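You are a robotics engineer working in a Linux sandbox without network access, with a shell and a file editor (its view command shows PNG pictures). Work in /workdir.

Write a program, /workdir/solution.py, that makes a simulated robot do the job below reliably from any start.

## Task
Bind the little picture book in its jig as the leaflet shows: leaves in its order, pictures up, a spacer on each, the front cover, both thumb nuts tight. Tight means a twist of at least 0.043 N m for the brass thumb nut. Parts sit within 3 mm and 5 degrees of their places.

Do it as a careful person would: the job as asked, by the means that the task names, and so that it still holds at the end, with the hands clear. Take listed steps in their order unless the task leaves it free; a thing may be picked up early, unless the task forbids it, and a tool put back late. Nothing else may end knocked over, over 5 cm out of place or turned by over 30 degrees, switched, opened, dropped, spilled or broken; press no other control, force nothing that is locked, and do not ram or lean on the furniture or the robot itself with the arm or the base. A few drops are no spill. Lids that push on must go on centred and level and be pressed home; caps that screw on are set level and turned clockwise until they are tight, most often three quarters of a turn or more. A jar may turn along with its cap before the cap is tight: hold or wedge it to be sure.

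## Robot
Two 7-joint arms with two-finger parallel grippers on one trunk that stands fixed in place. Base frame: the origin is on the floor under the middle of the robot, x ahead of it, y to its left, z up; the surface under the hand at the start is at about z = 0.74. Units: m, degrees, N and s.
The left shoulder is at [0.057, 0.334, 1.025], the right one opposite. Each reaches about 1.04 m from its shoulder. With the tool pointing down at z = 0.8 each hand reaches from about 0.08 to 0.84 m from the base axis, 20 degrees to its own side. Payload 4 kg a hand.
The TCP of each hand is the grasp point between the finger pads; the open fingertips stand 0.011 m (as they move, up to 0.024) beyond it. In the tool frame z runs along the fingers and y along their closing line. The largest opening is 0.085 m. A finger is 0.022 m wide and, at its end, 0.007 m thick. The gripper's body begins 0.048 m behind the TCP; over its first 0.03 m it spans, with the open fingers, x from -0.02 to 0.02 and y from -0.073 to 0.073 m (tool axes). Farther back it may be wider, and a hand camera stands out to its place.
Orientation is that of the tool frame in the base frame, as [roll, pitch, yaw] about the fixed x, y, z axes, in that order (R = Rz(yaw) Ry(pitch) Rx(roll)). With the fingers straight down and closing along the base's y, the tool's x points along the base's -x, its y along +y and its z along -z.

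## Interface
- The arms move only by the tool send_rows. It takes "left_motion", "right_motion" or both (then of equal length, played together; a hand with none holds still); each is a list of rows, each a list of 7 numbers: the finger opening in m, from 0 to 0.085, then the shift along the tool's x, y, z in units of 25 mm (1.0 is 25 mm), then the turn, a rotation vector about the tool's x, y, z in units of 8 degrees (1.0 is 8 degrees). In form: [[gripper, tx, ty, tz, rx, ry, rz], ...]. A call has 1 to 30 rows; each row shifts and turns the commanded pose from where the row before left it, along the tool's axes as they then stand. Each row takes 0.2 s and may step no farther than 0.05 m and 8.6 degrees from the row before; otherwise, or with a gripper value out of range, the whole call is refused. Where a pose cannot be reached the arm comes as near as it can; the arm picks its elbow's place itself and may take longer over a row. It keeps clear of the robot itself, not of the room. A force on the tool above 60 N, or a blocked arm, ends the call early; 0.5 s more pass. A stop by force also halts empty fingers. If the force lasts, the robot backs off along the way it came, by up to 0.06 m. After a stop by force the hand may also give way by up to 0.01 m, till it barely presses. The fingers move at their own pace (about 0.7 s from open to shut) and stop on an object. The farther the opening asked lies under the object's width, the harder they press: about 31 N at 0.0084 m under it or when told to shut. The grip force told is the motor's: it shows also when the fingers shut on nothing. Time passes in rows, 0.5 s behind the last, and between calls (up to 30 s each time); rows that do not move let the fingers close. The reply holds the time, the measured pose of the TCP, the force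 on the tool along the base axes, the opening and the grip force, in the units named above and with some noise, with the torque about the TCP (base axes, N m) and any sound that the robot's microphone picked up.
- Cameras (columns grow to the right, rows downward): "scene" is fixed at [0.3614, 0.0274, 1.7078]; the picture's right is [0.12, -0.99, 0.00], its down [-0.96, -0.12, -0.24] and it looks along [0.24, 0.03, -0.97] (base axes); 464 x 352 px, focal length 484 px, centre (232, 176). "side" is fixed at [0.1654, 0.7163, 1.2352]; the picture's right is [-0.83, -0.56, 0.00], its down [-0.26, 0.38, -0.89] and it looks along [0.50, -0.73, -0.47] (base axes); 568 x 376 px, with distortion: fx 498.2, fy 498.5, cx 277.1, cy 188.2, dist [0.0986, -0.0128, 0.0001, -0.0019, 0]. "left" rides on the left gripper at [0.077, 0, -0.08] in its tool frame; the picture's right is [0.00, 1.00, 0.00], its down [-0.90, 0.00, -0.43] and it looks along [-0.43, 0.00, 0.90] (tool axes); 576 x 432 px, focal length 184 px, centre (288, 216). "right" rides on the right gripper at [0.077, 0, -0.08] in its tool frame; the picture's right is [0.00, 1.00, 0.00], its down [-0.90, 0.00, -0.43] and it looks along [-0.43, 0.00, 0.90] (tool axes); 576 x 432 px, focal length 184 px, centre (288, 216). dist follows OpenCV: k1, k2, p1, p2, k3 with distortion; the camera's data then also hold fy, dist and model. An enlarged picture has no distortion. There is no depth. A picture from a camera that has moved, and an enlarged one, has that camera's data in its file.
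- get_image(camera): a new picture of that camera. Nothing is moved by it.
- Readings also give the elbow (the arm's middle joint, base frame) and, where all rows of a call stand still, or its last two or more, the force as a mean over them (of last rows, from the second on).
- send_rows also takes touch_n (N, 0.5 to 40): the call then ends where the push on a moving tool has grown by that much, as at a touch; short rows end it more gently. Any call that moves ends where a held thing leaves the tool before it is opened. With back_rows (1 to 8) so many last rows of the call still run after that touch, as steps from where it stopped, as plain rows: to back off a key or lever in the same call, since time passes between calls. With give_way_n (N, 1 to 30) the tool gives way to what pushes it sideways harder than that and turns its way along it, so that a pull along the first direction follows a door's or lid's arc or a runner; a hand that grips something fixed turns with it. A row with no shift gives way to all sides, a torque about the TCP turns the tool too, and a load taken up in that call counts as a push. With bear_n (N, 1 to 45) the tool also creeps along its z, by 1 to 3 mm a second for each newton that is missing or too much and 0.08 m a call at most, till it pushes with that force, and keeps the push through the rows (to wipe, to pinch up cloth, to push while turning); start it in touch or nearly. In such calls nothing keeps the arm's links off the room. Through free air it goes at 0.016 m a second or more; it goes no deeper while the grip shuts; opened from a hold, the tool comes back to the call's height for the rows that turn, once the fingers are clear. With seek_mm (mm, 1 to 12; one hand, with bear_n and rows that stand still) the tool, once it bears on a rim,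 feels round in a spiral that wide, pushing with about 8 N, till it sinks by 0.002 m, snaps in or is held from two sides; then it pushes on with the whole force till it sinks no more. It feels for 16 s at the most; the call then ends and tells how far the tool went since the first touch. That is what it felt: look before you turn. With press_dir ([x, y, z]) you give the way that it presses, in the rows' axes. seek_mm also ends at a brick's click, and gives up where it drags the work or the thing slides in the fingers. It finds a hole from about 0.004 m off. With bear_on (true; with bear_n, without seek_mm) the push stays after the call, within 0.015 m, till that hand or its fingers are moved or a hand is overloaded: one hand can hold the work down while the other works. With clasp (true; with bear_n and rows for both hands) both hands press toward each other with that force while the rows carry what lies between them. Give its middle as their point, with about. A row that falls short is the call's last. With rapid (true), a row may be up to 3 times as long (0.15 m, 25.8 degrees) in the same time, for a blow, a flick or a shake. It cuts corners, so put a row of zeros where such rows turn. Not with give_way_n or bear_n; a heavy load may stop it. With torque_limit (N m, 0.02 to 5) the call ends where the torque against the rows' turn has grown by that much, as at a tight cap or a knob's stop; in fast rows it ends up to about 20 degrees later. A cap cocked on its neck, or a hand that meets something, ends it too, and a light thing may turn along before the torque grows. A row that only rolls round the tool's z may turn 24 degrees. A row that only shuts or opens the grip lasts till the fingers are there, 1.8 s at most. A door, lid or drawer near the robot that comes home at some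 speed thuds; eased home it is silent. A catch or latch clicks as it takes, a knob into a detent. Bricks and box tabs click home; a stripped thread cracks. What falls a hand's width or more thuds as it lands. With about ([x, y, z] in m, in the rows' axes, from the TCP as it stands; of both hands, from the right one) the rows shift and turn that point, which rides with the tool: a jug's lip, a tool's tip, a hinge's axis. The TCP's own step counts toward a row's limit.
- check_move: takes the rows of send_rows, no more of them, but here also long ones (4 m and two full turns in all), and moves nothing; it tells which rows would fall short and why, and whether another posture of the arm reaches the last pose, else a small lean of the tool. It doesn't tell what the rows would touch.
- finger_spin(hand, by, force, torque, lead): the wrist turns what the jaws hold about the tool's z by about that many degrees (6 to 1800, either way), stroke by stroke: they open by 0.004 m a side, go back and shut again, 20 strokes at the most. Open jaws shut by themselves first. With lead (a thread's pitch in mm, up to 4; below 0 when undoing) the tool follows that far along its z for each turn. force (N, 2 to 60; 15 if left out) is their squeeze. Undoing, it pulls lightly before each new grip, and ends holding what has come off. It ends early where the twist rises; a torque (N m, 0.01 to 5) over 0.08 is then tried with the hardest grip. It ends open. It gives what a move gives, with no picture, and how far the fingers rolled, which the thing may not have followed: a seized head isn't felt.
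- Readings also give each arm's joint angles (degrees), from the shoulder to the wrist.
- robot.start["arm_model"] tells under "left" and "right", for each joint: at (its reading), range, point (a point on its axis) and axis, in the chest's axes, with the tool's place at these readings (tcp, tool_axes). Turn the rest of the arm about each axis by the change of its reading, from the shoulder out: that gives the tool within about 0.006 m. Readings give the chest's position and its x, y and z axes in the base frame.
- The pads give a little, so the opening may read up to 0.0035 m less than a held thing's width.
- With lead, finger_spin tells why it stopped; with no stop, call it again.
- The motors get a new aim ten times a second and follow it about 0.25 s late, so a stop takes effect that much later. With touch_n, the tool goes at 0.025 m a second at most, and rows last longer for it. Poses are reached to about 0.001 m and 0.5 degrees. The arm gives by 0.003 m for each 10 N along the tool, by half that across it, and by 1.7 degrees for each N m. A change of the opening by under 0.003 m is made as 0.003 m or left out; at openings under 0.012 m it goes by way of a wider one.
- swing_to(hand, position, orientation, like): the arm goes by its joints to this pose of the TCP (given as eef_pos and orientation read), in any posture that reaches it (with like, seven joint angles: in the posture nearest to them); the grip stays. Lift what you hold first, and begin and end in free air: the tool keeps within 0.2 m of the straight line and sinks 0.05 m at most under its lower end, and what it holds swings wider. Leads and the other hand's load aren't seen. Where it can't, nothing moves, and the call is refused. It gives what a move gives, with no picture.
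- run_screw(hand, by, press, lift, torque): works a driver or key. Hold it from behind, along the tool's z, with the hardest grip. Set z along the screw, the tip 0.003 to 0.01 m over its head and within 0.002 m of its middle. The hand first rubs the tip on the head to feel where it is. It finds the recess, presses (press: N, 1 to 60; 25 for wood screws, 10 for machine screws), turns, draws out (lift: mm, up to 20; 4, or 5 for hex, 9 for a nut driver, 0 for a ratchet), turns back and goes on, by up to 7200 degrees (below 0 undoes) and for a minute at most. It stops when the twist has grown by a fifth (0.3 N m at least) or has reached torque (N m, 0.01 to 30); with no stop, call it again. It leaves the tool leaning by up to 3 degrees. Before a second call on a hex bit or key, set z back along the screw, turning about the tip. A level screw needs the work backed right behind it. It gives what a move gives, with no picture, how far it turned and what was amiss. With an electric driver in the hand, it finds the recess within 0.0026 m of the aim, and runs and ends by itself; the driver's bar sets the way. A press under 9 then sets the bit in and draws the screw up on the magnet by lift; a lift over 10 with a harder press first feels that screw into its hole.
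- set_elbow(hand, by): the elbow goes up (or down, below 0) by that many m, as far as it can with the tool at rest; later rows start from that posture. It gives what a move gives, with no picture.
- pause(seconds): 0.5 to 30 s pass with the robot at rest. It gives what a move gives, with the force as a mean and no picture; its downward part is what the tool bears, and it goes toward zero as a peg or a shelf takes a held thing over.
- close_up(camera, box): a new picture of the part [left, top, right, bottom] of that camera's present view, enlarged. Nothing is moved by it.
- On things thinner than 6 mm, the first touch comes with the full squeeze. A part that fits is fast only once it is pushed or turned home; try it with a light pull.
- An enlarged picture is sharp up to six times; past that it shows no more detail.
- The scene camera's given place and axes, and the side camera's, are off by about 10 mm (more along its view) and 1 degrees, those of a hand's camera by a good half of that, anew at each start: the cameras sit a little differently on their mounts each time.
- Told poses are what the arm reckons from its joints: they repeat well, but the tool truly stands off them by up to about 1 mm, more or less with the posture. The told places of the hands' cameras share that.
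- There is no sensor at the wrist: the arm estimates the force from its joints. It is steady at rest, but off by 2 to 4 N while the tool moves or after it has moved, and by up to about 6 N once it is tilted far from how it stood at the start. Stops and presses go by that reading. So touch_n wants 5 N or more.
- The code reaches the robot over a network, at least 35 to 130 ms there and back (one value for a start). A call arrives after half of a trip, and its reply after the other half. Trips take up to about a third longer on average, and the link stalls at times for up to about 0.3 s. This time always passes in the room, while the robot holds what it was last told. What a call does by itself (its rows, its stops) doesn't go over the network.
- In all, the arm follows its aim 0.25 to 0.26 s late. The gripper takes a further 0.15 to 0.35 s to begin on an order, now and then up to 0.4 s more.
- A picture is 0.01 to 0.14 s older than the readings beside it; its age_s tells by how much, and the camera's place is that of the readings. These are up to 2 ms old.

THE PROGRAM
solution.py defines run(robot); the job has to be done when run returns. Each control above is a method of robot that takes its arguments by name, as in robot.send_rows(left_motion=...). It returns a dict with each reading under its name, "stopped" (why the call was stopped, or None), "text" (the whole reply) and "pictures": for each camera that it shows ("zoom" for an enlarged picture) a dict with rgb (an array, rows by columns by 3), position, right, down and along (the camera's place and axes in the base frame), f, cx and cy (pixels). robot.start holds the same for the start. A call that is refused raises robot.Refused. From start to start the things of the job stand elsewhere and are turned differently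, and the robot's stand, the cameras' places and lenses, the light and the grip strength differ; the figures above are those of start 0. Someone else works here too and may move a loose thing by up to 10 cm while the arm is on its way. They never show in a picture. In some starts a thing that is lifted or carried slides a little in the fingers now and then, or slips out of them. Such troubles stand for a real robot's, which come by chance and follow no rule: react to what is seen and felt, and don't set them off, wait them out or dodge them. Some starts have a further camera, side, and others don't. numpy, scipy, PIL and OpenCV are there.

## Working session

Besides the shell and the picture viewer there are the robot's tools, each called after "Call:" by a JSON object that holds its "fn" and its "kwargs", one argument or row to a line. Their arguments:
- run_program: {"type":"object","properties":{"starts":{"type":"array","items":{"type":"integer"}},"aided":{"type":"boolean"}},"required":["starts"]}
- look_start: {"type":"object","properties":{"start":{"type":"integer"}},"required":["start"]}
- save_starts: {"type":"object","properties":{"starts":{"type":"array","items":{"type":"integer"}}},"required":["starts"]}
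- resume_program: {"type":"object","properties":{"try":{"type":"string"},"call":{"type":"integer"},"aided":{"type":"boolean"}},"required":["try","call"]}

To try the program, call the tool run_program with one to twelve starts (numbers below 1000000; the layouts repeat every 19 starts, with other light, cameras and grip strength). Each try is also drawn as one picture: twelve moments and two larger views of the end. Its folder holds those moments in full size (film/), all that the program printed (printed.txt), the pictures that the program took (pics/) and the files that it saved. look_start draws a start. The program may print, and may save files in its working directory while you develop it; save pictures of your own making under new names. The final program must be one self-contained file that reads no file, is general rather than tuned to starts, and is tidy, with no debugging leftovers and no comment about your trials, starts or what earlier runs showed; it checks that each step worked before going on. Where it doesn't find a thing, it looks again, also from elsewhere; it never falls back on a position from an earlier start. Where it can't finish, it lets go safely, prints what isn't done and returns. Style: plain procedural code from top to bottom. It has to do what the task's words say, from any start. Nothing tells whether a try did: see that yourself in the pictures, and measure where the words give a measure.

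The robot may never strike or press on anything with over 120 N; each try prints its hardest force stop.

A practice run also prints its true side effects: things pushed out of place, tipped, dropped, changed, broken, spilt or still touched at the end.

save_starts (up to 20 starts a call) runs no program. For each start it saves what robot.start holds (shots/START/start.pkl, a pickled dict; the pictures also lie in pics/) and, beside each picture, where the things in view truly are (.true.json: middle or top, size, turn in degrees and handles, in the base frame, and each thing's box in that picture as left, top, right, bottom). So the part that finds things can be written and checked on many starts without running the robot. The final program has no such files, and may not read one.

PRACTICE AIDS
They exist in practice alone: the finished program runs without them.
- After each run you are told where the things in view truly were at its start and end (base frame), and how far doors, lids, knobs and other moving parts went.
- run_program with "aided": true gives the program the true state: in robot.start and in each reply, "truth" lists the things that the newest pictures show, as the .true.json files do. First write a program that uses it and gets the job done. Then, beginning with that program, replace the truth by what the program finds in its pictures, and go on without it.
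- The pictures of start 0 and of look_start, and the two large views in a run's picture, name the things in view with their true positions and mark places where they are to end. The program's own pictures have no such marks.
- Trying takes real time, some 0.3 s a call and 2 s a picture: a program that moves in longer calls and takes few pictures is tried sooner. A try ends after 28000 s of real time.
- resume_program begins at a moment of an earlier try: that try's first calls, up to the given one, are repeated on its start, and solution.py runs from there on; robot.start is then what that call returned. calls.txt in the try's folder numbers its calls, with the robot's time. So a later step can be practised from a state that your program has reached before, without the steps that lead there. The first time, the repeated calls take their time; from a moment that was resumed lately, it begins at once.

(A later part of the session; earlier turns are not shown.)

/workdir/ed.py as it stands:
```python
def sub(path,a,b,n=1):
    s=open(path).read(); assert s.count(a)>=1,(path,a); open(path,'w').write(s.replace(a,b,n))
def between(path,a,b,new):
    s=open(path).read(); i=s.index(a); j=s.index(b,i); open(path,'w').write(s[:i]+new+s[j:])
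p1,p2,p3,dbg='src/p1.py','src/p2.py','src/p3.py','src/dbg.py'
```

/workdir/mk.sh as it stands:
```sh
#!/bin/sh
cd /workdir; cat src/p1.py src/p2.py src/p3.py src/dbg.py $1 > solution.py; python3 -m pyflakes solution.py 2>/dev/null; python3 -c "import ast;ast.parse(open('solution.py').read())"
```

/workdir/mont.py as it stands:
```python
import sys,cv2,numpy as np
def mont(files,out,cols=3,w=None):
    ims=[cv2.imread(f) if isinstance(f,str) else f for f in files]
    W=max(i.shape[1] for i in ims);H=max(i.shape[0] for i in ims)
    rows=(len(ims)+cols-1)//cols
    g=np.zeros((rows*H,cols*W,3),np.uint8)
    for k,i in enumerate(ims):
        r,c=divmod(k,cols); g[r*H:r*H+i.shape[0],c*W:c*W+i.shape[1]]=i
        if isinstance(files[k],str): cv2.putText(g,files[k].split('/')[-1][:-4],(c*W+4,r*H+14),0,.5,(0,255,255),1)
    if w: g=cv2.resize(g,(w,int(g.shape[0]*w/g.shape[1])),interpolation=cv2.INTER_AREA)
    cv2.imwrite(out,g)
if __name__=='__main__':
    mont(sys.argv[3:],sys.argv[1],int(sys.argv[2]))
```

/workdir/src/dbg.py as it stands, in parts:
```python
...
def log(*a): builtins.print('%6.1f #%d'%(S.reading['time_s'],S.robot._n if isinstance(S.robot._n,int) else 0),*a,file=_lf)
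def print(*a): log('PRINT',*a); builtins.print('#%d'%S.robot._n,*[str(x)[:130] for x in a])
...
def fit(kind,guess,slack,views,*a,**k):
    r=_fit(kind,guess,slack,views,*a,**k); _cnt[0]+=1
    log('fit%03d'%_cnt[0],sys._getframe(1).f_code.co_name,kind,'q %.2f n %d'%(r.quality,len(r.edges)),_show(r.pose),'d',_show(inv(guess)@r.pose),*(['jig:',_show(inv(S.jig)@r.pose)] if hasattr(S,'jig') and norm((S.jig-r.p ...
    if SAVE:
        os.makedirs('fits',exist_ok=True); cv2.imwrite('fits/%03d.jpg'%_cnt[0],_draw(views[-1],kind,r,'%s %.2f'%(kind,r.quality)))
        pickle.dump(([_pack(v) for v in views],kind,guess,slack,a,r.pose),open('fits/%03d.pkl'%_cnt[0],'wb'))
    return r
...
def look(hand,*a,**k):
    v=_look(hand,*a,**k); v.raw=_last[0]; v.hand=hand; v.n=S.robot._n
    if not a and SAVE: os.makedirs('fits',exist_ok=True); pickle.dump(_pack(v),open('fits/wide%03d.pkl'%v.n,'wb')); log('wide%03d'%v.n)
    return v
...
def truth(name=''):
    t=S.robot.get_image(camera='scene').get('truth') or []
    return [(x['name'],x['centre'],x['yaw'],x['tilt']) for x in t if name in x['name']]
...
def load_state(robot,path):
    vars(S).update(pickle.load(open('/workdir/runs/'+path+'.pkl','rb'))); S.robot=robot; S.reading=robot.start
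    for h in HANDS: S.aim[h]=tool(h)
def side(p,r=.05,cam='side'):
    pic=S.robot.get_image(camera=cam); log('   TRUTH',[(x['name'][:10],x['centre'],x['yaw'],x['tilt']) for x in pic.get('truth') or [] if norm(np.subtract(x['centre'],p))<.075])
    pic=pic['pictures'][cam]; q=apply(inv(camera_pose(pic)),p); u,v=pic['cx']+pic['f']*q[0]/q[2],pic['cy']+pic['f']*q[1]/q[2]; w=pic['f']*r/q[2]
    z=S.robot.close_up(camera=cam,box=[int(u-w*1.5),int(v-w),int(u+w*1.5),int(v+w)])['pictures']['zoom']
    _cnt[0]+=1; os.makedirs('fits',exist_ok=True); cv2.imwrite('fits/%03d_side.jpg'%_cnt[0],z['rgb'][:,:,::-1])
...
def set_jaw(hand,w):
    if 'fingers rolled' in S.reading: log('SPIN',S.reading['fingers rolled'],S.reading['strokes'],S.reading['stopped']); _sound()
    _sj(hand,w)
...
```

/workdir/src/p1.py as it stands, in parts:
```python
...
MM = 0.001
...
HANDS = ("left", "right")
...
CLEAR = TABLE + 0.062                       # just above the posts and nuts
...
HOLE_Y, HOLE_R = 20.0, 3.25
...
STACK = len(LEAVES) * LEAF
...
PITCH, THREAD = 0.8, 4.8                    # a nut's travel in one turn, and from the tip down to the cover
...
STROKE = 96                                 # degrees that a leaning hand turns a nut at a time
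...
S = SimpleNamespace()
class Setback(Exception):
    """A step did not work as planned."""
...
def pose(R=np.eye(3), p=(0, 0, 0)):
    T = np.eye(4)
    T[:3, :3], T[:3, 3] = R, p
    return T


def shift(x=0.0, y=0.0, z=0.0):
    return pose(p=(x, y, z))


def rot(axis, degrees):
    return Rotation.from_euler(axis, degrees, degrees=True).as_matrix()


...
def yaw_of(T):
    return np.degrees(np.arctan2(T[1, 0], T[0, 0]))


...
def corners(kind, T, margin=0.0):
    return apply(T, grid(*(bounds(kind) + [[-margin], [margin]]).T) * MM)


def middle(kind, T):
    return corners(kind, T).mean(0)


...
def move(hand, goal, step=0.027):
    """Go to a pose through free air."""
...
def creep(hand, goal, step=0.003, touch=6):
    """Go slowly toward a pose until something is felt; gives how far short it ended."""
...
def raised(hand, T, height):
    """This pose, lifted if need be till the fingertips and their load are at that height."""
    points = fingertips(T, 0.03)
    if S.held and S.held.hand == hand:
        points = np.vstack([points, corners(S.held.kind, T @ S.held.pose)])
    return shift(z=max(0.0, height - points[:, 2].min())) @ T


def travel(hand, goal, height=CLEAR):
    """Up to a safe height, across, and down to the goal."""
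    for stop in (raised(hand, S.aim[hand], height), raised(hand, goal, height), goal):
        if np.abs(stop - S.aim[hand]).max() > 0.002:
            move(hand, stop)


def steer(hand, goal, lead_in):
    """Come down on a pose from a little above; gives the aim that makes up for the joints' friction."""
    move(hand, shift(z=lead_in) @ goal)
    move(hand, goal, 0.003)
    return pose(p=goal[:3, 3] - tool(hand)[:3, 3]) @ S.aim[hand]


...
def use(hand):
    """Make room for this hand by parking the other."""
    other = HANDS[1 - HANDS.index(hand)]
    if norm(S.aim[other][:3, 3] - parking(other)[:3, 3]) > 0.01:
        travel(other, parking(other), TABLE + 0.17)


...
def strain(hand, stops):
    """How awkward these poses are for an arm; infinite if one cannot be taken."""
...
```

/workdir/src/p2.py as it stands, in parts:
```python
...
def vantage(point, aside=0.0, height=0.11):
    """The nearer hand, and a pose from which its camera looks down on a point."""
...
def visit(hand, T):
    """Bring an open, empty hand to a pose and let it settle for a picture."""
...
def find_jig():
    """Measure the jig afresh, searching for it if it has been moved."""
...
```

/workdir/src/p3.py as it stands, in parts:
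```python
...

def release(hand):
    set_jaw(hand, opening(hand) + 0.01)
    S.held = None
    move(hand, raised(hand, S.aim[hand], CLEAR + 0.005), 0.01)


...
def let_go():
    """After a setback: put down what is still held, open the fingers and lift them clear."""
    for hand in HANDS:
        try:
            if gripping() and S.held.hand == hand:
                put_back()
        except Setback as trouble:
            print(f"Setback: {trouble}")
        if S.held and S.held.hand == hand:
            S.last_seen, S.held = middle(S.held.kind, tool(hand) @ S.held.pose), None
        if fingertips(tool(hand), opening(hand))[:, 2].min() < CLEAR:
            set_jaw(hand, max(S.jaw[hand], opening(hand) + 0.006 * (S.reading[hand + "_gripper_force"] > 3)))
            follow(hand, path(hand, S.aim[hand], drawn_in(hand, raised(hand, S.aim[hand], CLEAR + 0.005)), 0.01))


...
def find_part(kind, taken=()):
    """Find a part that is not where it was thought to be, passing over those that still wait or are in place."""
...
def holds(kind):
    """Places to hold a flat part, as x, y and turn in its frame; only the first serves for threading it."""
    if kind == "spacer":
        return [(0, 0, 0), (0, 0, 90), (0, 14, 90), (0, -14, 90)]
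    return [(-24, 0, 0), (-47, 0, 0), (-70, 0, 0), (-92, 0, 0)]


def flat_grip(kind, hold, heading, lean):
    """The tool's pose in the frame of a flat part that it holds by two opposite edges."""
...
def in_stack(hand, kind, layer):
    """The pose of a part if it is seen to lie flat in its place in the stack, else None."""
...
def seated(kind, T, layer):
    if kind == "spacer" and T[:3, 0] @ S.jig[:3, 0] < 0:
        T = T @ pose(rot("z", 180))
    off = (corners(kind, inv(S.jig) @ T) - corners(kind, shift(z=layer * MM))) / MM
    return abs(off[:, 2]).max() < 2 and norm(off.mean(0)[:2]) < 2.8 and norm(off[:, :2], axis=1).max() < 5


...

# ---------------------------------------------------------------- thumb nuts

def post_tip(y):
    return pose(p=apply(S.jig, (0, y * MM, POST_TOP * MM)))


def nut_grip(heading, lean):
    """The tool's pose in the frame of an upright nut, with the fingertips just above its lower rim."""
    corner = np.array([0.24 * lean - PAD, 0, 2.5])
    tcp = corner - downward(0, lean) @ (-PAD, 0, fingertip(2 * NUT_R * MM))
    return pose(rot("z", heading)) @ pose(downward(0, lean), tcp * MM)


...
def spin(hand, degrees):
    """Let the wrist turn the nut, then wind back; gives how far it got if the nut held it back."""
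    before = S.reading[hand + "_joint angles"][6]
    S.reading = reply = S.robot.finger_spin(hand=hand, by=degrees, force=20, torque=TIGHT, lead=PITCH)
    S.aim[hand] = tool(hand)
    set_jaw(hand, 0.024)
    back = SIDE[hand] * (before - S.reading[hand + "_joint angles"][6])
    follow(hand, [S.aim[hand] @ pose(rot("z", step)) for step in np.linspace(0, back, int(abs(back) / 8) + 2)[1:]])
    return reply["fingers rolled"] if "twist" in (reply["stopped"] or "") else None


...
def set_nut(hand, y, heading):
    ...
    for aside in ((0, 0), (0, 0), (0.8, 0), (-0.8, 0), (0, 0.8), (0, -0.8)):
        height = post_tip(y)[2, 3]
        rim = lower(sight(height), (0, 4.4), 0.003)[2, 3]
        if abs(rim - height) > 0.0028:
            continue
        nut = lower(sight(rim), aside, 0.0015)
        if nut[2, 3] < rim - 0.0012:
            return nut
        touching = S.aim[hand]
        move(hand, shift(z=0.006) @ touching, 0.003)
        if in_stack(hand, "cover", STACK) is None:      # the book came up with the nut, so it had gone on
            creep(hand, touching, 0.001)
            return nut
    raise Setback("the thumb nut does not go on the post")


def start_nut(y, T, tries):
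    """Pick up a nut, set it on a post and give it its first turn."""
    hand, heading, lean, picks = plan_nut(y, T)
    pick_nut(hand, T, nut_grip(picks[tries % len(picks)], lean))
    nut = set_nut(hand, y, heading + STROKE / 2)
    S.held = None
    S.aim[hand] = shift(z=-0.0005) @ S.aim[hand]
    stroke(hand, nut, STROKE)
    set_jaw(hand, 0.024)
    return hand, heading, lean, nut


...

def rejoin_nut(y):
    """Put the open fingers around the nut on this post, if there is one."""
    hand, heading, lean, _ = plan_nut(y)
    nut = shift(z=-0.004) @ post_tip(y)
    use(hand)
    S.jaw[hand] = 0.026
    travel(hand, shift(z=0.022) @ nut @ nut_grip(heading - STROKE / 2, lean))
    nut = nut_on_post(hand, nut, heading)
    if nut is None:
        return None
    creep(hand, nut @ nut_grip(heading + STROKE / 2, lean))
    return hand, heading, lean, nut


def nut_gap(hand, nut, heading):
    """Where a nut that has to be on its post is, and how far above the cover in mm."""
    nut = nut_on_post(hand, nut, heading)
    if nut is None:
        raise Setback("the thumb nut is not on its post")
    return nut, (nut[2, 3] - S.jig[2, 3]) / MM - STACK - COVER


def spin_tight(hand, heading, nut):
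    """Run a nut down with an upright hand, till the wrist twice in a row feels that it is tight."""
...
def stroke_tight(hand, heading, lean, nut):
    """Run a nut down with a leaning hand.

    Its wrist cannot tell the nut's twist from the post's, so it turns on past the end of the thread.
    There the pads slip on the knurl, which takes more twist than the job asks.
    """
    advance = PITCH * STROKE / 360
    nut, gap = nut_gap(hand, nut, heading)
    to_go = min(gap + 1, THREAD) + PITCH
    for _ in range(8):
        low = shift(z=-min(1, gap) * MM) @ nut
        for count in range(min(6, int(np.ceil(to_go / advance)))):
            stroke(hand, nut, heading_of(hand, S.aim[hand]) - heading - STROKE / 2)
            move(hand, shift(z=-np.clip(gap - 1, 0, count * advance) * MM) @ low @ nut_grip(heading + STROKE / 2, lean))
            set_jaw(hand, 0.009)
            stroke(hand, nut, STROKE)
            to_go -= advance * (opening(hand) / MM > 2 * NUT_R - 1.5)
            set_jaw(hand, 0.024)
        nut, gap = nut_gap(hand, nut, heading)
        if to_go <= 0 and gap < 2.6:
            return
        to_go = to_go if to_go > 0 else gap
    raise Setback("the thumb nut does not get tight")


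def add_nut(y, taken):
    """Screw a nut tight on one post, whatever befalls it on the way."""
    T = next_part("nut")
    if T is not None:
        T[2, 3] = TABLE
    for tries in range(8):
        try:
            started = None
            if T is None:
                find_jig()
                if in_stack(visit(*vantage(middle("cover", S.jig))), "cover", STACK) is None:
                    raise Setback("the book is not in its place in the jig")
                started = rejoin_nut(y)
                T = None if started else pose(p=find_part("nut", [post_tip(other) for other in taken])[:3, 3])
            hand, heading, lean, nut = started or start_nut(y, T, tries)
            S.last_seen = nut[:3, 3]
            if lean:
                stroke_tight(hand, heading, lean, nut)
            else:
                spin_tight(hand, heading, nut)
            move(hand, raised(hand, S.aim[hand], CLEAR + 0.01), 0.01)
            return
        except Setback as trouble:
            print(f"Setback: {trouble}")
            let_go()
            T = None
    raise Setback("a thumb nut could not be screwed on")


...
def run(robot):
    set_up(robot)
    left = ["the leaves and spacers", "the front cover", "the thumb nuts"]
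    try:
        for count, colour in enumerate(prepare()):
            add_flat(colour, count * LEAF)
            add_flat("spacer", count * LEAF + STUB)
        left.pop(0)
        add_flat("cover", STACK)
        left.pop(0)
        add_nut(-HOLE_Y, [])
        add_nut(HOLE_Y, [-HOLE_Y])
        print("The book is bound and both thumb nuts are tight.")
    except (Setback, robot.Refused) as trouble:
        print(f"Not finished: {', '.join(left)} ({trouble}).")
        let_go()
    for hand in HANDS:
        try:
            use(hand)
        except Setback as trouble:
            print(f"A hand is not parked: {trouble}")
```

```bash
cd /workdir && sed -n 415,632p runs/024_start34/log.txt | grep -v "mv r 2 \|mv r 1 " | cut -c1-220 | head -120
```

```text
 388.1 #356   mv r 15 (721.2 -209.3 826.7|-180.0 -7.6 -169.9) err [-0.38  0.56 -0.22] F [-2.3, -0.9, -1.5] w 0.0636 0.0  
 388.9 #358 fit157 pick_flat cover q 0.96 n 296 (694.0 -212.6 753.1|-0.1 -0.2 -170.3) d (1.4 -2.1 3.8|-0.1 -0.4 -0.3)
 391.0 #360   mv r 3 (719.8 -208.4 784.4|179.8 -8.1 -170.5) err [-0.2  -0.17 -0.68] F [-2.7, -1.4, 0.0] w 0.0636 0.0  
 392.6 #361   mv r 5 (720.6 -208.6 771.5|179.8 -8.1 -170.5) err [ 0.47 -0.54 -0.18] F [-1.7, -1.1, -0.5] w 0.0636 0.1 {'touch_n': 6} 
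 395.4 #363   mv r 3 (720.6 -207.6 792.0|179.7 -8.1 -170.4) err [0.39 0.55 0.35] F [-1.0, -0.5, -3.1] w 0.0561 17.8  
 395.4 #364 fit158 in_hand cover q 0.95 n 190 (694.3 -212.1 773.2|-0.2 -0.1 -170.1) d (-0.0 -0.1 -0.0|-0.1 0.1 0.2)
 400.1 #366   mv r 14 (758.0 -39.9 827.9|174.8 -8.0 90.6) err [ 0.27 -0.44 -0.26] F [-2.2, 0.4, 0.4] w 0.0561 17.5  
 400.9 #368 fit159 in_hand cover q 0.98 n 198 (759.1 -13.4 800.4|-5.0 -0.1 90.3) d (-0.1 -0.0 -0.1|0.0 0.0 -0.0) jig: (-0.7 0.5 39.6|-5.0 -0.1 0.3)
 400.9 #369 fit160 measure_jig jig q 1.00 n 95 (759.4 -12.7 760.9|-0.0 -0.0 90.0) d (0.0 0.2 0.1|-0.0 -0.0 0.0)
 403.9 #371   mv r 3 (757.4 -39.5 813.7|174.9 -7.7 90.6) err [-0.16 -0.11  0.89] F [-2.1, -1.1, -0.3] w 0.0561 17.1  
 406.0 #372   mv r 4 (757.8 -39.2 800.9|174.9 -7.6 90.6) err [ 0.1   0.08 -0.76] F [-2.0, 0.3, -0.4] w 0.0561 17.4 {'touch_n': 6} 
 406.0 #373 fit161 in_hand cover q 0.93 n 158 (758.9 -12.6 782.1|-4.6 0.4 90.2) d (-0.0 -0.0 0.0|0.4 0.0 -0.1) jig: (0.1 0.6 21.2|-4.6 0.4 0.2)
 408.9 #375   mv r 4 (757.0 -38.9 833.2|174.9 -7.7 90.2) err [-0.7   0.38  0.04] F [-1.3, 0.1, -0.8] w 0.0664 0.1  
 408.9 #376 fit162 measure_jig jig q 1.00 n 202 (759.8 -13.3 760.6|-0.0 -0.1 90.0) d (-0.6 -0.3 -0.2|-0.0 -0.1 0.0)
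 408.9 #377 fit163 in_stack cover q 0.94 n 265 (759.1 -12.5 778.6|0.2 -0.3 89.8) d (0.8 0.6 -0.0|0.2 -0.3 -0.2) jig: (0.8 0.6 18.0|0.2 -0.3 -0.2)
 408.9 #377 STATE s9
 408.9 #377 STEP -20.0 []
 408.9 #377 PLAN nut ('right', 20, 27, [0, 45, -45, 90, -90, 135])
 413.0 #378   mv r 14 (632.0 -242.2 828.7|-179.8 -27.1 -0.2) err [0.13 0.03 0.64] F [-1.0, 0.8, 0.7] w 0.0265 0.1  
 413.8 #380 fit164 start_nut nut q 0.90 n 65 (637.5 -241.3 740.0|0.0 0.0 0.0) d (-0.2 0.9 0.0|-0.0 -0.0 0.0)
 416.1 #382   mv r 3 (631.7 -241.0 783.1|-179.9 -27.0 -0.1) err [ 0.    0.29 -0.18] F [-0.5, -1.4, 2.1] w 0.0265 0.0  
 417.7 #383   mv r 5 (631.4 -242.3 768.8|-179.9 -27.0 -0.1) err [-0.3  -0.76 -0.63] F [0.1, -0.8, 1.5] w 0.0265 0.1 {'touch_n': 6} 
 420.4 #385   mv r 3 (631.3 -242.2 789.3|-179.9 -27.0 -0.1) err [-0.34 -0.5  -0.02] F [-1.5, 0.4, -0.8] w 0.0137 18.9  
 420.4 #386 fit165 in_hand nut q 0.83 n 21 (637.4 -241.8 760.6|0.0 0.1 0.0) d (0.1 -0.3 0.0|0.0 -0.0 -0.0)
 424.4 #388   mv r 10 (772.9 -29.7 831.6|179.9 -27.0 68.1) err [ 0.19  0.4  -1.23] F [-1.4, 0.1, -1.5] w 0.0137 18.3  
 424.4 #389 fit166 in_hand nut q 0.91 n 23 (774.7 -23.0 802.7|-0.1 0.1 68.2) d (0.1 -0.0 0.0|0.0 -0.0 -0.0) jig: (-9.7 -14.9 42.0|-0.1 0.1 -21.8)
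 424.4 #390 fit167 measure_jig jig q 1.00 n 93 (760.0 -12.1 761.0|0.0 -0.0 90.0) d (1.2 -0.2 0.3|0.0 -0.0 -0.0)
 424.4 #391 fit168 start_nut posts q 0.92 n 34 (759.6 -12.0 761.0|-0.0 0.0 90.0) d (0.1 0.4 0.0|-0.0 0.0 0.0) jig: (0.1 0.4 0.0|-0.0 0.0 0.0)
 426.8 #393   mv r 3 (776.9 -17.5 819.6|179.9 -27.0 68.0) err [-0.26  0.28 -1.56] F [-0.2, 0.1, 0.9] w 0.0137 19.3  
 428.8 #394   mv r 7 (777.2 -17.6 817.7|179.9 -27.1 68.1) err [-0.19  0.44  3.13] F [-2.9, -1.2, 6.0] w 0.0137 18.9 {'touch_n': 6} 
 433.4 #396   mv r 16 (774.2 -9.2 817.8|179.4 -27.4 -27.9) err [-0.27 -0.65  0.59] F [-3.2, -5.1, 0.9] w 0.0137 18.6  
 439.5 #400   mv r 16 (777.5 -18.4 817.2|-179.9 -26.9 68.1) err [ 0.37 -0.75 -0.13] F [-2.6, 0.7, 0.2] w 0.0239 0.0  
 439.5 #401 fit169 nut_on_post nut q 0.84 n 121 (779.4 -11.9 789.1|0.0 -0.0 0.0) d (-0.5 -0.0 0.2|0.0 -0.0 0.0) jig: (0.2 -19.4 28.2|0.0 -0.0 -90.0)
 439.5 #401 NUT gap 6.16
 446.4 #405   mv r 16 (774.3 -10.1 818.2|-179.8 -27.0 -28.4) err [-0.02 -0.87  0.68] F [-0.3, -3.0, 2.1] w 0.0141 18.1  
 451.6 #407   mv r 16 (775.6 -16.7 818.2|180.0 -27.1 68.2) err [-1.7   0.56  0.56] F [-1.0, 1.1, -1.0] w 0.0239 0.0  
 457.8 #410   mv r 16 (773.4 -9.6 817.5|179.9 -26.9 -28.0) err [-0.83 -0.53  0.31] F [0.0, -1.0, 0.1] w 0.0137 17.8  
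 463.3 #412   mv r 17 (775.6 -18.0 816.9|179.9 -26.7 68.0) err [-1.61 -0.57 -0.35] F [0.0, 0.2, -0.9] w 0.0239 0.1  
 469.6 #415   mv r 16 (773.4 -10.3 817.2|-179.9 -26.9 -28.4) err [-0.72 -1.33  0.16] F [0.9, 0.4, 0.5] w 0.0137 18.5  
 475.0 #417   mv r 17 (775.1 -18.4 817.1|179.9 -26.9 68.2) err [-2.16 -0.78  0.04] F [-0.9, 1.5, -0.3] w 0.0239 0.0  
 480.9 #420   mv r 16 (773.2 -10.0 817.2|-179.9 -26.7 -28.1) err [-0.95 -1.15  0.38] F [-1.7, -1.2, -0.5] w 0.0141 19.3  
 486.3 #422   mv r 17 (775.8 -18.6 817.1|180.0 -27.0 68.1) err [-1.31 -1.05  0.2 ] F [-0.2, 0.2, -0.5] w 0.0239 0.1  
 492.5 #425   mv r 16 (773.2 -10.7 817.8|179.9 -27.1 -28.3) err [-0.8  -1.75  1.05] F [0.6, -0.8, -1.0] w 0.0132 20.2  
 498.1 #427   mv r 17 (776.5 -18.3 817.2|179.9 -27.0 67.9) err [-0.8  -0.59  0.3 ] F [-0.9, 0.8, -0.2] w 0.0239 0.1  
 504.3 #430   mv r 16 (774.0 -10.6 817.5|-179.9 -26.8 -28.1) err [-0.04 -1.57  0.9 ] F [0.9, 1.1, 0.0] w 0.0141 17.7  
 510.6 #434   mv r 17 (777.0 -18.7 817.4|-179.8 -26.9 67.8) err [-0.49 -1.19  0.58] F [-0.4, 1.3, 0.6] w 0.0239 0.0  
 510.6 #435 fit170 nut_on_post nut q 0.74 n 106 (779.1 -12.9 788.5|0.0 -0.0 -0.0) d (-0.2 -1.0 -0.7|0.0 -0.0 -0.0) jig: (-0.8 -19.2 27.5|0.0 -0.0 -90.0)
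 510.6 #435 NUT gap 5.48
 517.6 #439   mv r 16 (773.4 -10.8 817.8|180.0 -27.0 -28.1) err [-0.53 -0.61  0.87] F [0.8, -0.6, 0.0] w 0.0141 18.3  
 523.1 #441   mv r 17 (776.1 -19.7 817.5|-179.8 -27.2 67.9) err [-1.07 -1.25  0.43] F [-1.8, 2.1, 0.7] w 0.0239 0.1  
 529.3 #444   mv r 16 (773.2 -11.4 818.4|-179.7 -26.8 -28.3) err [-0.62 -1.34  1.77] F [-0.3, 3.3, -0.2] w 0.0132 20.4  
 534.9 #446   mv r 17 (776.4 -19.8 817.8|180.0 -26.8 67.8) err [-0.77 -1.18  0.96] F [-1.6, 1.3, 0.1] w 0.0239 0.1  
 541.1 #449   mv r 16 (773.2 -10.6 817.6|-179.8 -26.8 -28.4) err [-0.51 -0.5   1.06] F [-0.2, 2.5, -0.8] w 0.0141 18.2  
 546.5 #451   mv r 17 (777.1 -19.8 817.3|179.8 -26.9 68.2) err [-0.06 -1.17  0.59] F [-1.7, 1.2, 1.0] w 0.0239 0.0  
 552.4 #454   mv r 16 (773.0 -10.5 818.2|180.0 -26.9 -28.1) err [-0.68 -0.37  1.86] F [-1.3, 1.9, 0.1] w 0.0141 18.7  
 558.0 #456   mv r 17 (777.7 -19.7 817.4|179.9 -26.9 67.7) err [ 0.55 -1.1   0.8 ] F [0.0, 0.3, -0.4] w 0.0239 0.1  
 564.2 #459   mv r 16 (773.3 -10.6 817.6|-179.7 -27.0 -28.4) err [-0.44 -0.33  1.37] F [-0.9, 2.6, 0.3] w 0.0132 19.7  
 569.7 #461   mv r 17 (777.7 -20.7 818.1|180.0 -27.2 68.1) err [ 0.39 -2.14  1.62] F [-0.6, 1.1, -0.5] w 0.0235 0.0  
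 575.7 #464   mv r 16 (774.5 -10.8 817.5|180.0 -26.9 -28.0) err [ 0.68 -0.49  1.54] F [-2.3, 1.8, 0.1] w 0.0141 18.5  
 582.2 #468   mv r 17 (778.3 -19.6 817.2|179.8 -27.1 68.1) err [ 0.85 -1.25  0.84] F [-1.5, 0.1, -0.3] w 0.0239 0.1  
 582.2 #469 fit171 nut_on_post nut q 0.83 n 120 (779.1 -13.3 786.4|0.0 -0.0 0.0) d (-0.1 -0.4 -2.1|0.0 -0.0 0.0) jig: (-1.2 -19.1 25.4|0.0 -0.0 -90.0)
 582.2 #469 NUT gap 3.39
 589.9 #473   mv r 16 (773.7 -11.0 816.9|180.0 -27.2 -28.2) err [ 0.04 -0.29  2.01] F [-1.7, 3.3, 0.3] w 0.0141 18.0  
 595.3 #475   mv r 17 (778.4 -20.5 816.6|180.0 -26.8 67.8) err [ 1.12 -1.63  1.42] F [-0.1, 0.4, 0.1] w 0.0239 0.1  
 601.2 #478   mv r 16 (774.2 -11.6 816.4|-179.8 -26.9 -28.1) err [ 0.49 -0.89  1.67] F [-1.2, 2.4, -0.7] w 0.0132 19.9  
 606.8 #480   mv r 17 (777.8 -20.7 816.2|179.9 -26.8 68.0) err [ 0.49 -1.92  1.21] F [-0.2, 0.5, -0.1] w 0.0239 0.1  
 613.1 #483   mv r 16 (774.0 -11.0 816.4|-179.7 -27.1 -28.3) err [ 0.34 -0.21  1.83] F [-1.2, 2.8, 0.2] w 0.0141 17.6  
 618.6 #485   mv r 17 (778.1 -20.1 815.7|-180.0 -27.1 67.9) err [ 0.79 -1.29  0.87] F [-0.2, 0.9, 0.9] w 0.0239 0.0  
 624.8 #488   mv r 16 (774.6 -11.2 816.9|-179.6 -27.0 -28.4) err [ 0.96 -0.42  2.55] F [-2.1, 2.3, -0.3] w 0.0141 17.6  
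 630.3 #490   mv r 17 (778.2 -20.7 816.7|-180.0 -26.9 67.9) err [ 0.87 -2.01  1.98] F [-0.8, 0.0, -0.3] w 0.0239 0.0  
 637.3 #494   mv r 16 (774.3 -11.2 814.2|-179.6 -27.3 -28.1) err [ 0.33 -0.54  0.49] F [0.5, -2.1, 0.6] w 0.0132 19.7  
 642.5 #496   mv r 16 (775.4 -18.2 813.1|-179.7 -27.2 68.0) err [-1.63  0.5  -0.63] F [-0.6, 1.2, 0.5] w 0.0239 0.0  
 648.7 #499   mv r 16 (773.4 -10.8 814.3|179.9 -27.2 -28.1) err [-0.44 -0.27  0.66] F [1.7, -0.2, 1.4] w 0.0141 18.1  
 655.1 #503   mv r 17 (776.3 -19.2 813.8|-179.9 -27.1 68.3) err [-0.81 -0.12  0.1 ] F [-0.5, 0.0, -0.2] w 0.0239 0.1  
 655.1 #504 fit172 nut_on_post nut q 0.79 n 114 (780.0 -13.1 786.4|0.0 -0.0 -0.0) d (0.9 0.2 -0.0|0.0 -0.0 -0.0) jig: (-1.0 -20.0 25.4|0.0 -0.0 -90.0)
 655.1 #504 NUT gap 3.37
 662.0 #508   mv r 16 (774.2 -11.0 815.5|-179.9 -26.8 -28.0) err [-0.68 -0.57  0.73] F [-1.5, -0.8, 0.7] w 0.0141 18.4  
 667.9 #510   mv r 16 (777.9 -19.2 815.6|179.8 -26.8 68.2) err [-0.08 -0.58  0.68] F [-0.5, 0.7, 0.2] w 0.0239 0.0  
 674.1 #513   mv r 16 (773.9 -11.4 815.4|-179.9 -27.0 -27.9) err [-0.88 -1.06  0.87] F [-2.5, -1.2, -0.9] w 0.0132 20.5  
 679.4 #515   mv r 16 (777.5 -19.0 815.3|-179.8 -26.8 67.8) err [-0.5  -0.24  0.59] F [-1.3, 0.3, -1.3] w 0.0239 0.1  
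 686.5 #518   mv r 16 (774.4 -10.9 814.6|179.8 -27.0 -27.8) err [-0.42 -0.67  0.26] F [1.1, -0.8, 1.4] w 0.0141 18.1  
 692.1 #520   mv r 17 (776.1 -19.6 814.4|-179.8 -26.9 68.0) err [-1.73 -0.88 -0.01] F [-0.9, 0.8, -1.5] w 0.0244 0.1  
 698.9 #523   mv r 16 (773.4 -10.5 818.9|-179.9 -27.2 -28.0) err [-1.24 -0.33  4.83] F [-1.7, 1.1, 1.9] w 0.0097 0.4  stopped in row 16 (right hand): the held thing left the tool; the commanded pose is now th
 704.1 #525   mv r 16 (778.0 -19.0 817.3|-179.6 -27.2 68.0) err [-0.09  0.97 -1.59] F [0.1, 1.0, 0.2] w 0.0235 0.0  
 710.3 #528   mv r 16 (774.0 -10.0 813.1|-179.9 -27.1 -28.0) err [-0.93  0.42 -0.59] F [-1.8, -0.3, 0.8] w 0.0137 20.7  
 715.9 #530   mv r 17 (777.6 -18.8 812.9|180.0 -27.0 68.0) err [-0.21 -0.24 -0.69] F [0.2, 0.9, 0.0] w 0.0239 0.0  
 721.8 #533   mv r 16 (773.1 -9.7 813.4|-179.9 -26.9 -28.1) err [-1.68  0.63 -0.03] F [-2.5, 1.1, -0.1] w 0.0137 19.6  
 728.2 #537   mv r 17 (776.2 -19.3 812.2|-179.6 -27.3 67.8) err [-1.58 -0.46 -1.1 ] F [-1.9, 0.9, 0.6] w 0.0239 0.1  
 728.2 #538 fit173 nut_on_post nut q 0.80 n 115 (781.0 -13.6 785.0|0.0 -0.0 -0.0) d (1.0 -0.4 -1.4|0.0 -0.0 -0.0) jig: (-1.5 -21.1 24.0|0.0 -0.0 -90.0)
 728.2 #538 NUT gap 2.01
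 735.3 #542   mv r 16 (773.7 -9.2 814.1|-179.8 -27.1 -28.1) err [-2.11  1.56  0.82] F [-4.0, 1.4, 1.8] w 0.0141 18.9  
 740.9 #544   mv r 17 (777.5 -20.4 813.3|180.0 -26.9 67.8) err [-1.23 -1.01 -0.06] F [-1.9, 0.7, -1.1] w 0.0235 0.0  
 747.1 #547   mv r 16 (774.2 -12.8 813.3|179.9 -27.0 -28.2) err [-1.68 -2.22  0.22] F [-2.8, -2.5, -0.3] w 0.0141 20.4  
 752.5 #549   mv r 17 (776.9 -19.9 811.9|-179.7 -27.3 68.0) err [-2.04 -0.64 -1.2 ] F [-0.7, 1.4, 0.6] w 0.0239 0.1  
 758.6 #552   mv r 16 (773.8 -12.6 812.8|179.9 -26.9 -28.0) err [-1.83 -2.06 -0.09] F [-2.1, -1.8, 2.7] w 0.0141 20.3  
 764.1 #554   mv r 17 (777.4 -21.3 812.8|180.0 -27.2 67.9) err [-1.6  -1.74 -0.07] F [-1.3, 0.0, 0.4] w 0.0239 0.1  
 770.3 #557   mv r 16 (774.2 -13.2 813.1|179.9 -27.3 -28.0) err [-1.5  -2.56  0.28] F [-2.6, -3.6, -0.1] w 0.0141 20.8  
 776.6 #561   mv r 17 (777.6 -19.7 813.7|179.7 -26.9 68.1) err [-1.6  -0.23  0.83] F [-1.0, 0.3, -0.1] w 0.0239 0.1  
 776.6 #562 fit174 nut_on_post nut q 0.73 n 105 (780.3 -15.9 785.2|0.0 -0.0 -0.0) d (-0.7 -2.3 0.2|0.0 -0.0 -0.0) jig: (-3.8 -20.3 24.2|0.0 -0.0 -90.0)
 776.6 #562 NUT gap 2.21
 777.9 #563   mv r 3 (778.1 -20.1 839.0|179.7 -26.8 68.0) err [-0.94 -0.61  0.93] F [-2.0, 1.2, -2.2] w 0.0239 0.1  
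 777.9 #563 STATE s10
 777.9 #563 STEP 20.0 [-20.0]
 777.9 #563 PLAN nut ('right', 30, 18, [45, 0, 90, -45, 135, -90])
 781.2 #564   mv r 9 (588.9 -132.4 829.5|-179.9 -17.9 45.1) err [-0.17  0.67  1.62] F [-0.8, -0.5, -0.6] w 0.0273 0.1  
 782.8 #566 fit175 start_nut nut q 0.93 n 67 (591.6 -129.6 740.0|0.0 0.0 0.0) d (-0.1 0.8 0.0|0.0 -0.0 0.0)
```

```bash
cd /workdir && cat > src/e14.py <<'EOF'

def run(robot):
    load_state(robot,'024_start34/s10')
    log('TRUTH',truth('nut'),truth('cover'),truth('jig'))
    side(np.array([.76,-.04,.77]),.07)
    side(np.array([.76,-.04,.77]),.07,'scene')
EOF
./mk.sh src/e14.py
```

```text
(no output)
```

Call:
{"fn": "resume_program", "kwargs": {
  "try": "runs/024_start34",
  "call": 562,
  "aided": true
}}

```text
start 34: the program ran to its end; ended at 779 s after 7 calls; force stops 0; side effects: none; picture: runs/029_start34/film.png
truly, at the start (base frame, m): blue picture leaf middle [0.678, 0.085, 0.756], turned -11.0 degrees; card spacer middle [0.651, -0.002, 0.755], turned -88.0 degrees; pink picture leaf middle [0.754, -0.284, 0.756], turned 10.0 degrees; card spacer middle [0.653, -0.046, 0.755], turned -88.0 degrees; green picture leaf middle [0.71, 0.242, 0.756], turned -11.0 degrees; card spacer middle [0.654, -0.09, 0.755], turned -88.0 degrees; yellow picture leaf middle [0.694, 0.164, 0.756], turned -11.0 degrees; card spacer middle [0.656, -0.134, 0.755], turned -88.0 degrees; front cover middle [0.74, -0.205, 0.756], turned 10.0 degrees; brass thumb nut middle [0.592, -0.13, 0.746], turned -169.0 degrees; brass thumb nut middle [0.638, -0.241, 0.746], turned 115.0 degrees; long leaf rest middle [0.694, 0.164, 0.747], turned -101.0 degrees; spacer rest middle [0.653, -0.068, 0.747], turned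 -88.0 degrees; blue tape gun middle [0.579, 0.439, 0.769], turned 10.0 degrees
truly, at the end (base frame, m): blue picture leaf middle [0.756, -0.062, 0.766], turned -95.0 degrees; card spacer middle [0.76, -0.015, 0.77], turned -95.0 degrees; pink picture leaf middle [0.756, -0.062, 0.77], turned -95.0 degrees; card spacer middle [0.76, -0.014, 0.774], turned -95.0 degrees; green picture leaf middle [0.756, -0.061, 0.775], turned -95.0 degrees; card spacer middle [0.76, -0.015, 0.765], turned -95.0 degrees; yellow picture leaf middle [0.756, -0.061, 0.779], turned -95.0 degrees; card spacer middle [0.76, -0.014, 0.779], turned -95.0 degrees; front cover middle [0.756, -0.061, 0.784], turned -96.0 degrees; brass thumb nut middle [0.592, -0.13, 0.746], turned -169.0 degrees; brass thumb nut middle [0.78, -0.016, 0.791], turned 174.0 degrees; back cover middle [0.756, -0.062, 0.777], turned -96.0 degrees; binding jig middle [0.76, -0.06, 0.751], turned -90.0 degrees; binding leaflet middle [0.933, -0.022, 0.873], turned -90.0 degrees; spacer rest middle [0.653, -0.068, 0.747], turned -88.0 degrees; long leaf rest middle [0.694, 0.164, 0.747], turned -101.0 degrees
```

```bash
cd /workdir && cat runs/029_start34/log.txt | cut -c1-600; python3 mont.py /tmp/m.png 2 runs/029_start34/fits/*side.jpg
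```

```text
 777.9 #4 TRUTH [('brass thumb nut', [0.592, -0.13, 0.746], -169.0, 0), ('brass thumb nut', [0.78, -0.016, 0.791], 174.0, 2)] [('front cover', [0.756, -0.061, 0.784], -96.0, 2), ('back cover', [0.756, -0.062, 0.777], -96.0, 2)] [('binding jig', [0.76, -0.06, 0.751], -90.0, 0)]
 777.9 #5    TRUTH [('blue pictu', [0.756, -0.062, 0.766], -95.0, 2), ('card space', [0.76, -0.015, 0.77], -95.0, 2), ('pink pictu', [0.756, -0.062, 0.77], -95.0, 2), ('card space', [0.76, -0.014, 0.774], -95.0, 2), ('green pict', [0.756, -0.061, 0.775], -95.0, 2), ('card space', [0.76, -0.015, 0.765], -95.0, 2), ('yellow pic', [0.756, -0.061, 0.779], -95.0, 2), ('card space', [0.76, -0.014, 0.779], -95.0, 2), ('front cove', [0.756, -0.061, 0.784], -96.0, 2), ('brass thum', [0.78, -0.016, 0.791], 174.0, 2), ('back cover', [0.756, -0.062, 0.777], -96.0, 2), ('binding ji', [0.76, -0.06, 0.751], 
 777.9 #7    TRUTH [('blue pictu', [0.756, -0.062, 0.766], -95.0, 2), ('card space', [0.76, -0.015, 0.77], -95.0, 2), ('pink pictu', [0.756, -0.062, 0.77], -95.0, 2), ('card space', [0.76, -0.014, 0.774], -95.0, 2), ('green pict', [0.756, -0.061, 0.775], -95.0, 2), ('card space', [0.76, -0.015, 0.765], -95.0, 2), ('yellow pic', [0.756, -0.061, 0.779], -95.0, 2), ('card space', [0.76, -0.014, 0.779], -95.0, 2), ('front cove', [0.756, -0.061, 0.784], -96.0, 2), ('brass thum', [0.78, -0.016, 0.791], 174.0, 2), ('back cover', [0.756, -0.062, 0.777], -96.0, 2), ('binding ji', [0.76, -0.06, 0.751], 
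```

View /tmp/m.png

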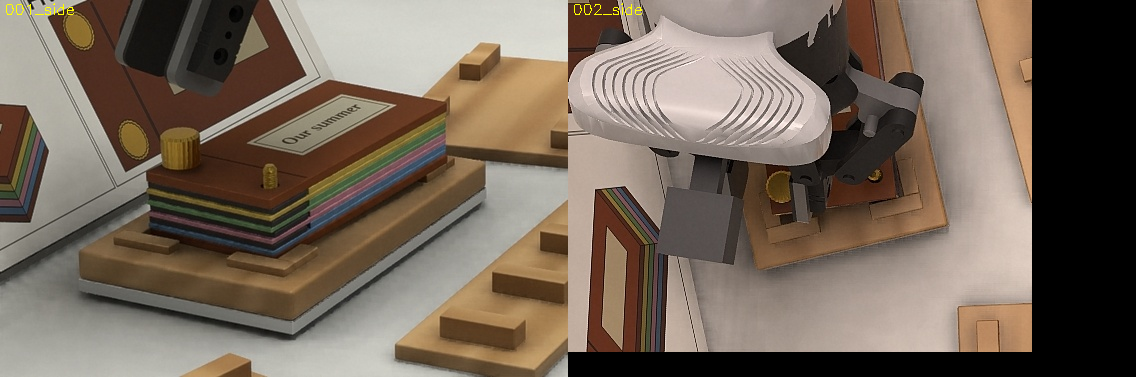

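```bash
cd /workdir && for d in runs/02[0-4]*; do [ -f $d/log.txt ] && { echo $d; grep -h "SPIN\|PLAN nut" $d/log.txt | awk '{ if ($3=="SPIN") printf "%s ", $4; else printf "\n  [%s %s %s] ", $5,$6,$7}' ; echo; } ; done | grep -v "^  \[.*\] $" | cut -c1-150; cat src/e10.py src/e11.py; ls runs | tail -25 | tr '\n' ' '
```

```text
runs/020_start0

runs/021_start10

runs/021_start15

runs/021_start3

  [('right', 50, 0,] 720.0 720.0 611.0 2.0 
  [('right', 50, 0,] 720.0 720.0 611.0 1.0 
runs/022_start10

  [('right', 30, 15,] 12.0 12.0 12.0 1.0 1.0 
  [('right', 50, 0,] 720.0 720.0 611.0 3.0 
runs/022_start15

  [('right', 20, 27,] 2.0 2.0 
  [('right', 30, 18,] 12.0 12.0 12.0 1.0 2.0 
runs/022_start21

runs/023_start15

runs/024_start20

runs/024_start21

  [('left', -50, 0,] 720.0 720.0 601.0 2.0 
runs/024_start23

  [('right', 50, 0,] 720.0 720.0 617.0 2.0 
  [('right', 50, 0,] 720.0 720.0 616.0 2.0 
runs/024_start24

  [('right', 50, 0,] 720.0 720.0 611.0 2.0 
  [('right', 50, 0,] 720.0 720.0 635.0 2.0 
runs/024_start29

  [('right', 50, 0,] 720.0 720.0 635.0 2.0 
runs/024_start34


def nut_grip(heading, lean):
    corner = np.array([0.26 * lean - PAD, 0, 3.0])
    tcp = corner - downward(0, lean) @ (-PAD, 0, fingertip(2 * NUT_R * MM))
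    return pose(rot("z", heading)) @ pose(downward(0, lean), tcp * MM)
def wrench(hand,nut):
    F=np.array(S.reading[hand+'_ft_force']); t=np.array(S.reading[hand+'_torque'])
    return F,t,(t+np.cross(tool(hand)[:3,3]-nut[:3,3],F))[2]
def run(robot):
    load_state(robot,'022_start15/s9'); S.jaw['right']=0.024; S.held=None
    hand,heading,lean='right',20,27
    nut=pose(p=(.780,-.012,.7842))
    log('TRUTH',truth('nut'))
    for k in range(8):
        stroke(hand, nut, heading_of(hand,S.aim[hand])-heading-STROKE/2)
        move(hand, nut @ nut_grip(heading + STROKE / 2, lean))
        set_jaw(hand,0.01); log('W shut',*wrench(hand,nut))
        stroke(hand,nut,STROKE); log('W end',*wrench(hand,nut))
        follow(hand,[S.aim[hand]]*2); log('W rest',*wrench(hand,nut))
        follow(hand,[S.aim[hand]]*5); log('W rest',*wrench(hand,nut))
        set_jaw(hand,0.024); log('W open',*wrench(hand,nut))
        follow(hand,[S.aim[hand]]*5); log('W open',*wrench(hand,nut))
        log('TRUTH',truth('nut'))
    log(S.reading['text'])

def run(robot):
    set_up(robot)
    for hand in HANDS:
        log(hand,S.reading[hand+'_joint angles'])
        goal=parking(hand)
        ps=path(hand,S.aim[hand],goal,.027)
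        follow(hand,ps); log(S.reading['text'])
016_start0 017_start0 018_start0 019_start0 019_start13 019_start15 019_start3 020_start0 021_start10 021_start15 021_start3 022_start10 022_start15 022_start21 023_start15 024_start20 024_start21 024_start23 024_start24 024_start29 024_start34 026_start20 027_start21 028_start34 029_start34 
```

```bash
cd /workdir && cat > /tmp/e.py <<'EOF'
exec(open('/workdir/ed.py').read())
sub(p3,'''        touching = S.aim[hand]
        move(hand, shift(z=0.006) @ touching, 0.003)
        if in_stack(hand, "cover", STACK) is None:      # the book came up with the nut, so it had gone on
''','''        touching, cover = S.aim[hand], find_cover(hand)
        move(hand, shift(z=0.006) @ touching, 0.003)
        if norm((find_cover(hand) - cover)[:3, 3]) > 0.003:     # the book came up too, so the nut had gone on
''')
sub(p3,'''    set_jaw(hand, 0.024)
    return hand, heading, lean, nut
''','''    release(hand)
''')
sub(p3,'''def start_nut(y, T, tries):''','''def start_nut(y, T, tries):''')
sub(p3,'''def rejoin_nut(y):
    """Put the open fingers around the nut on this post, if there is one."""''','''def tighten_nut(y):
    """Run the nut on this post down tight; tells whether there is one."""''')
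sub(p3,'''    if nut is None:
        return None
    creep(hand, nut @ nut_grip(heading + STROKE / 2, lean))
    return hand, heading, lean, nut
''','''    if nut is None:
        return False
    creep(hand, nut @ nut_grip(heading + STROKE / 2, lean))
    if lean:
        stroke_tight(hand, heading, lean, nut)
    else:
        spin_tight(hand, heading, nut)
    move(hand, raised(hand, S.aim[hand], CLEAR + 0.01), 0.01)
    return True
''')
s=open(p3).read()
i=s.index('def tighten_nut'); j=s.index('def nut_gap'); blk=s[i:j]; s=s[:i]+s[j:]
s=s.replace('def add_nut(',blk+'def add_nut(')
open(p3,'w').write(s)
sub(p3,'to_go = min(gap + 1, THREAD) + PITCH','to_go = min(gap + 1, THREAD - advance) + PITCH / 3')
between(p3,'''    for tries in range(8):
        try:
            started = None''','''        except Setback as trouble:
            print(f"Setback: {trouble}")
            let_go()
            T = None
    raise Setback("a thumb nut''','''    for tries in range(12):
        try:
            if T is not None:
                start_nut(y, T, tries)
            elif not square_book():
                find_cover(vantage(middle("cover", S.jig))[0])
            if tighten_nut(y):
                return
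            T = pose(p=find_part("nut", [post_tip(other) for other in taken])[:3, 3])
''')
sub(p3,'''# ---------------------------------------------------------------- thumb nuts
''','''def find_cover(hand):
    place = S.jig @ shift(z=STACK * MM)
    result = fit("cover", place, (6, 6, 8, 5, 5, 8), [look(hand, corners("cover", place, 16))])
    if result.quality < 0.55:
        raise Setback("the book is not in the jig")
    return result.pose


def square_book():
    """Set the book back between the jig's fences if it has ridden up on one; tells whether it lies flat there."""
    for _ in range(5):
        try:
            find_jig()
            T = find_cover(visit(*vantage(middle("cover", S.jig))))
            if seated("cover", T, STACK):
                return True
            place = S.jig @ shift(z=STACK * MM)
            T = pose(rot("z", yaw_of(T)), (*T[:2, 3], place[2, 3]))
            options = []
            for hand, heading, lean in product(HANDS, (0, 180), range(-12, 31, 2)):
                grip = shift(z=-0.015) @ flat_grip("cover", holds("cover")[1], heading, lean)
                stops = [shift(z=z) @ P @ grip for P in (T, place) for z in (0.03, 0)]
                options.append((strain(hand, stops) + abs(lean), hand, grip))
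            _, hand, grip = min(options, key=lambda option: option[0])
            use(hand)
            S.jaw[hand] = 0.07
            travel(hand, shift(z=0.03) @ T @ grip)
            creep(hand, T @ grip)
            set_jaw(hand, 0.052)
            move(hand, shift(z=0.003) @ S.aim[hand], 0.003)
            creep(hand, shift(z=-0.003) @ steer(hand, shift(z=0.003) @ place @ grip, 0.002), 0.001)
            release(hand)
        except Setback as trouble:
            print(f"Setback: {trouble}")
            let_go()
    return False


# ---------------------------------------------------------------- thumb nuts
''')
sub(p3,'''        add_nut(HOLE_Y, [-HOLE_Y])
        print("The book is bound and both thumb nuts are tight.")''','''        square_book()
        add_nut(HOLE_Y, [-HOLE_Y])
        left = ["the book's seat in the jig"]
        if not square_book():
            raise Setback("it does not lie flat there")
        print("The book is bound and both thumb nuts are tight.")''')
EOF
python3 /tmp/e.py
cat > src/e14.py <<'EOF'

def T3(): log('TRUTH',truth('nut'),truth('cover'),truth('jig'))
_ft=find_tip; _k=[0]
def find_tip(hand,tip):
    r=_ft(hand,tip); _k[0]+=1
    return shift(-.0016,.0016)@r if _k[0]==2 else r
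def run(robot):
    load_state(robot,'024_start34/s10')
    log(square_book()); T3()
    side(np.array([.76,-.04,.77]),.07)
    add_nut(HOLE_Y,[-HOLE_Y]); T3()
    log(square_book()); T3()
    side(np.array([.76,-.04,.77]),.07)
EOF
./mk.sh src/e14.py
```

```text
(no output)
```

Call:
{"fn": "resume_program", "kwargs": {
  "try": "runs/024_start34",
  "call": 562,
  "aided": true
}}

```text
start 34: the program ran to its end; ended at 1375 s after 406 calls; force stops 0; side effects: none; picture: runs/030_start34/film.png
truly, at the start (base frame, m): blue picture leaf middle [0.678, 0.085, 0.756], turned -11.0 degrees; card spacer middle [0.651, -0.002, 0.755], turned -88.0 degrees; pink picture leaf middle [0.754, -0.284, 0.756], turned 10.0 degrees; card spacer middle [0.653, -0.046, 0.755], turned -88.0 degrees; green picture leaf middle [0.71, 0.242, 0.756], turned -11.0 degrees; card spacer middle [0.654, -0.09, 0.755], turned -88.0 degrees; yellow picture leaf middle [0.694, 0.164, 0.756], turned -11.0 degrees; card spacer middle [0.656, -0.134, 0.755], turned -88.0 degrees; front cover middle [0.74, -0.205, 0.756], turned 10.0 degrees; brass thumb nut middle [0.592, -0.13, 0.746], turned -169.0 degrees; brass thumb nut middle [0.638, -0.241, 0.746], turned 115.0 degrees; long leaf rest middle [0.694, 0.164, 0.747], turned -101.0 degrees; spacer rest middle [0.653, -0.068, 0.747], turned -88.0 degrees; blue tape gun middle [0.579, 0.439, 0.769], turned 10.0 degrees
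truly, at the end (base frame, m): blue picture leaf middle [0.759, -0.061, 0.764], turned -90.0 degrees; card spacer middle [0.758, -0.014, 0.769], turned -90.0 degrees; pink picture leaf middle [0.759, -0.061, 0.769], turned -90.0 degrees; card spacer middle [0.758, -0.014, 0.774], turned -90.0 degrees; green picture leaf middle [0.758, -0.061, 0.773], turned -90.0 degrees; card spacer middle [0.758, -0.014, 0.765], turned -90.0 degrees; yellow picture leaf middle [0.758, -0.061, 0.777], turned -90.0 degrees; card spacer middle [0.758, -0.014, 0.778], turned -90.0 degrees; front cover middle [0.757, -0.061, 0.782], turned -91.0 degrees; brass thumb nut middle [0.739, -0.014, 0.79], turned -178.0 degrees; brass thumb nut middle [0.779, -0.014, 0.79], turned 180.0 degrees; back cover middle [0.759, -0.061, 0.775], turned -90.0 degrees; binding jig middle [0.759, -0.061, 0.751], turned -90.0 degrees; spacer rest middle [0.653, -0.068, 0.747], turned -88.0 degrees; short leaf rest middle [0.747, -0.244, 0.747], turned -80.0 degrees; binding leaflet middle [0.933, -0.022, 0.873], turned -90.0 degrees
#112 Setback: the book is not in the jig
```

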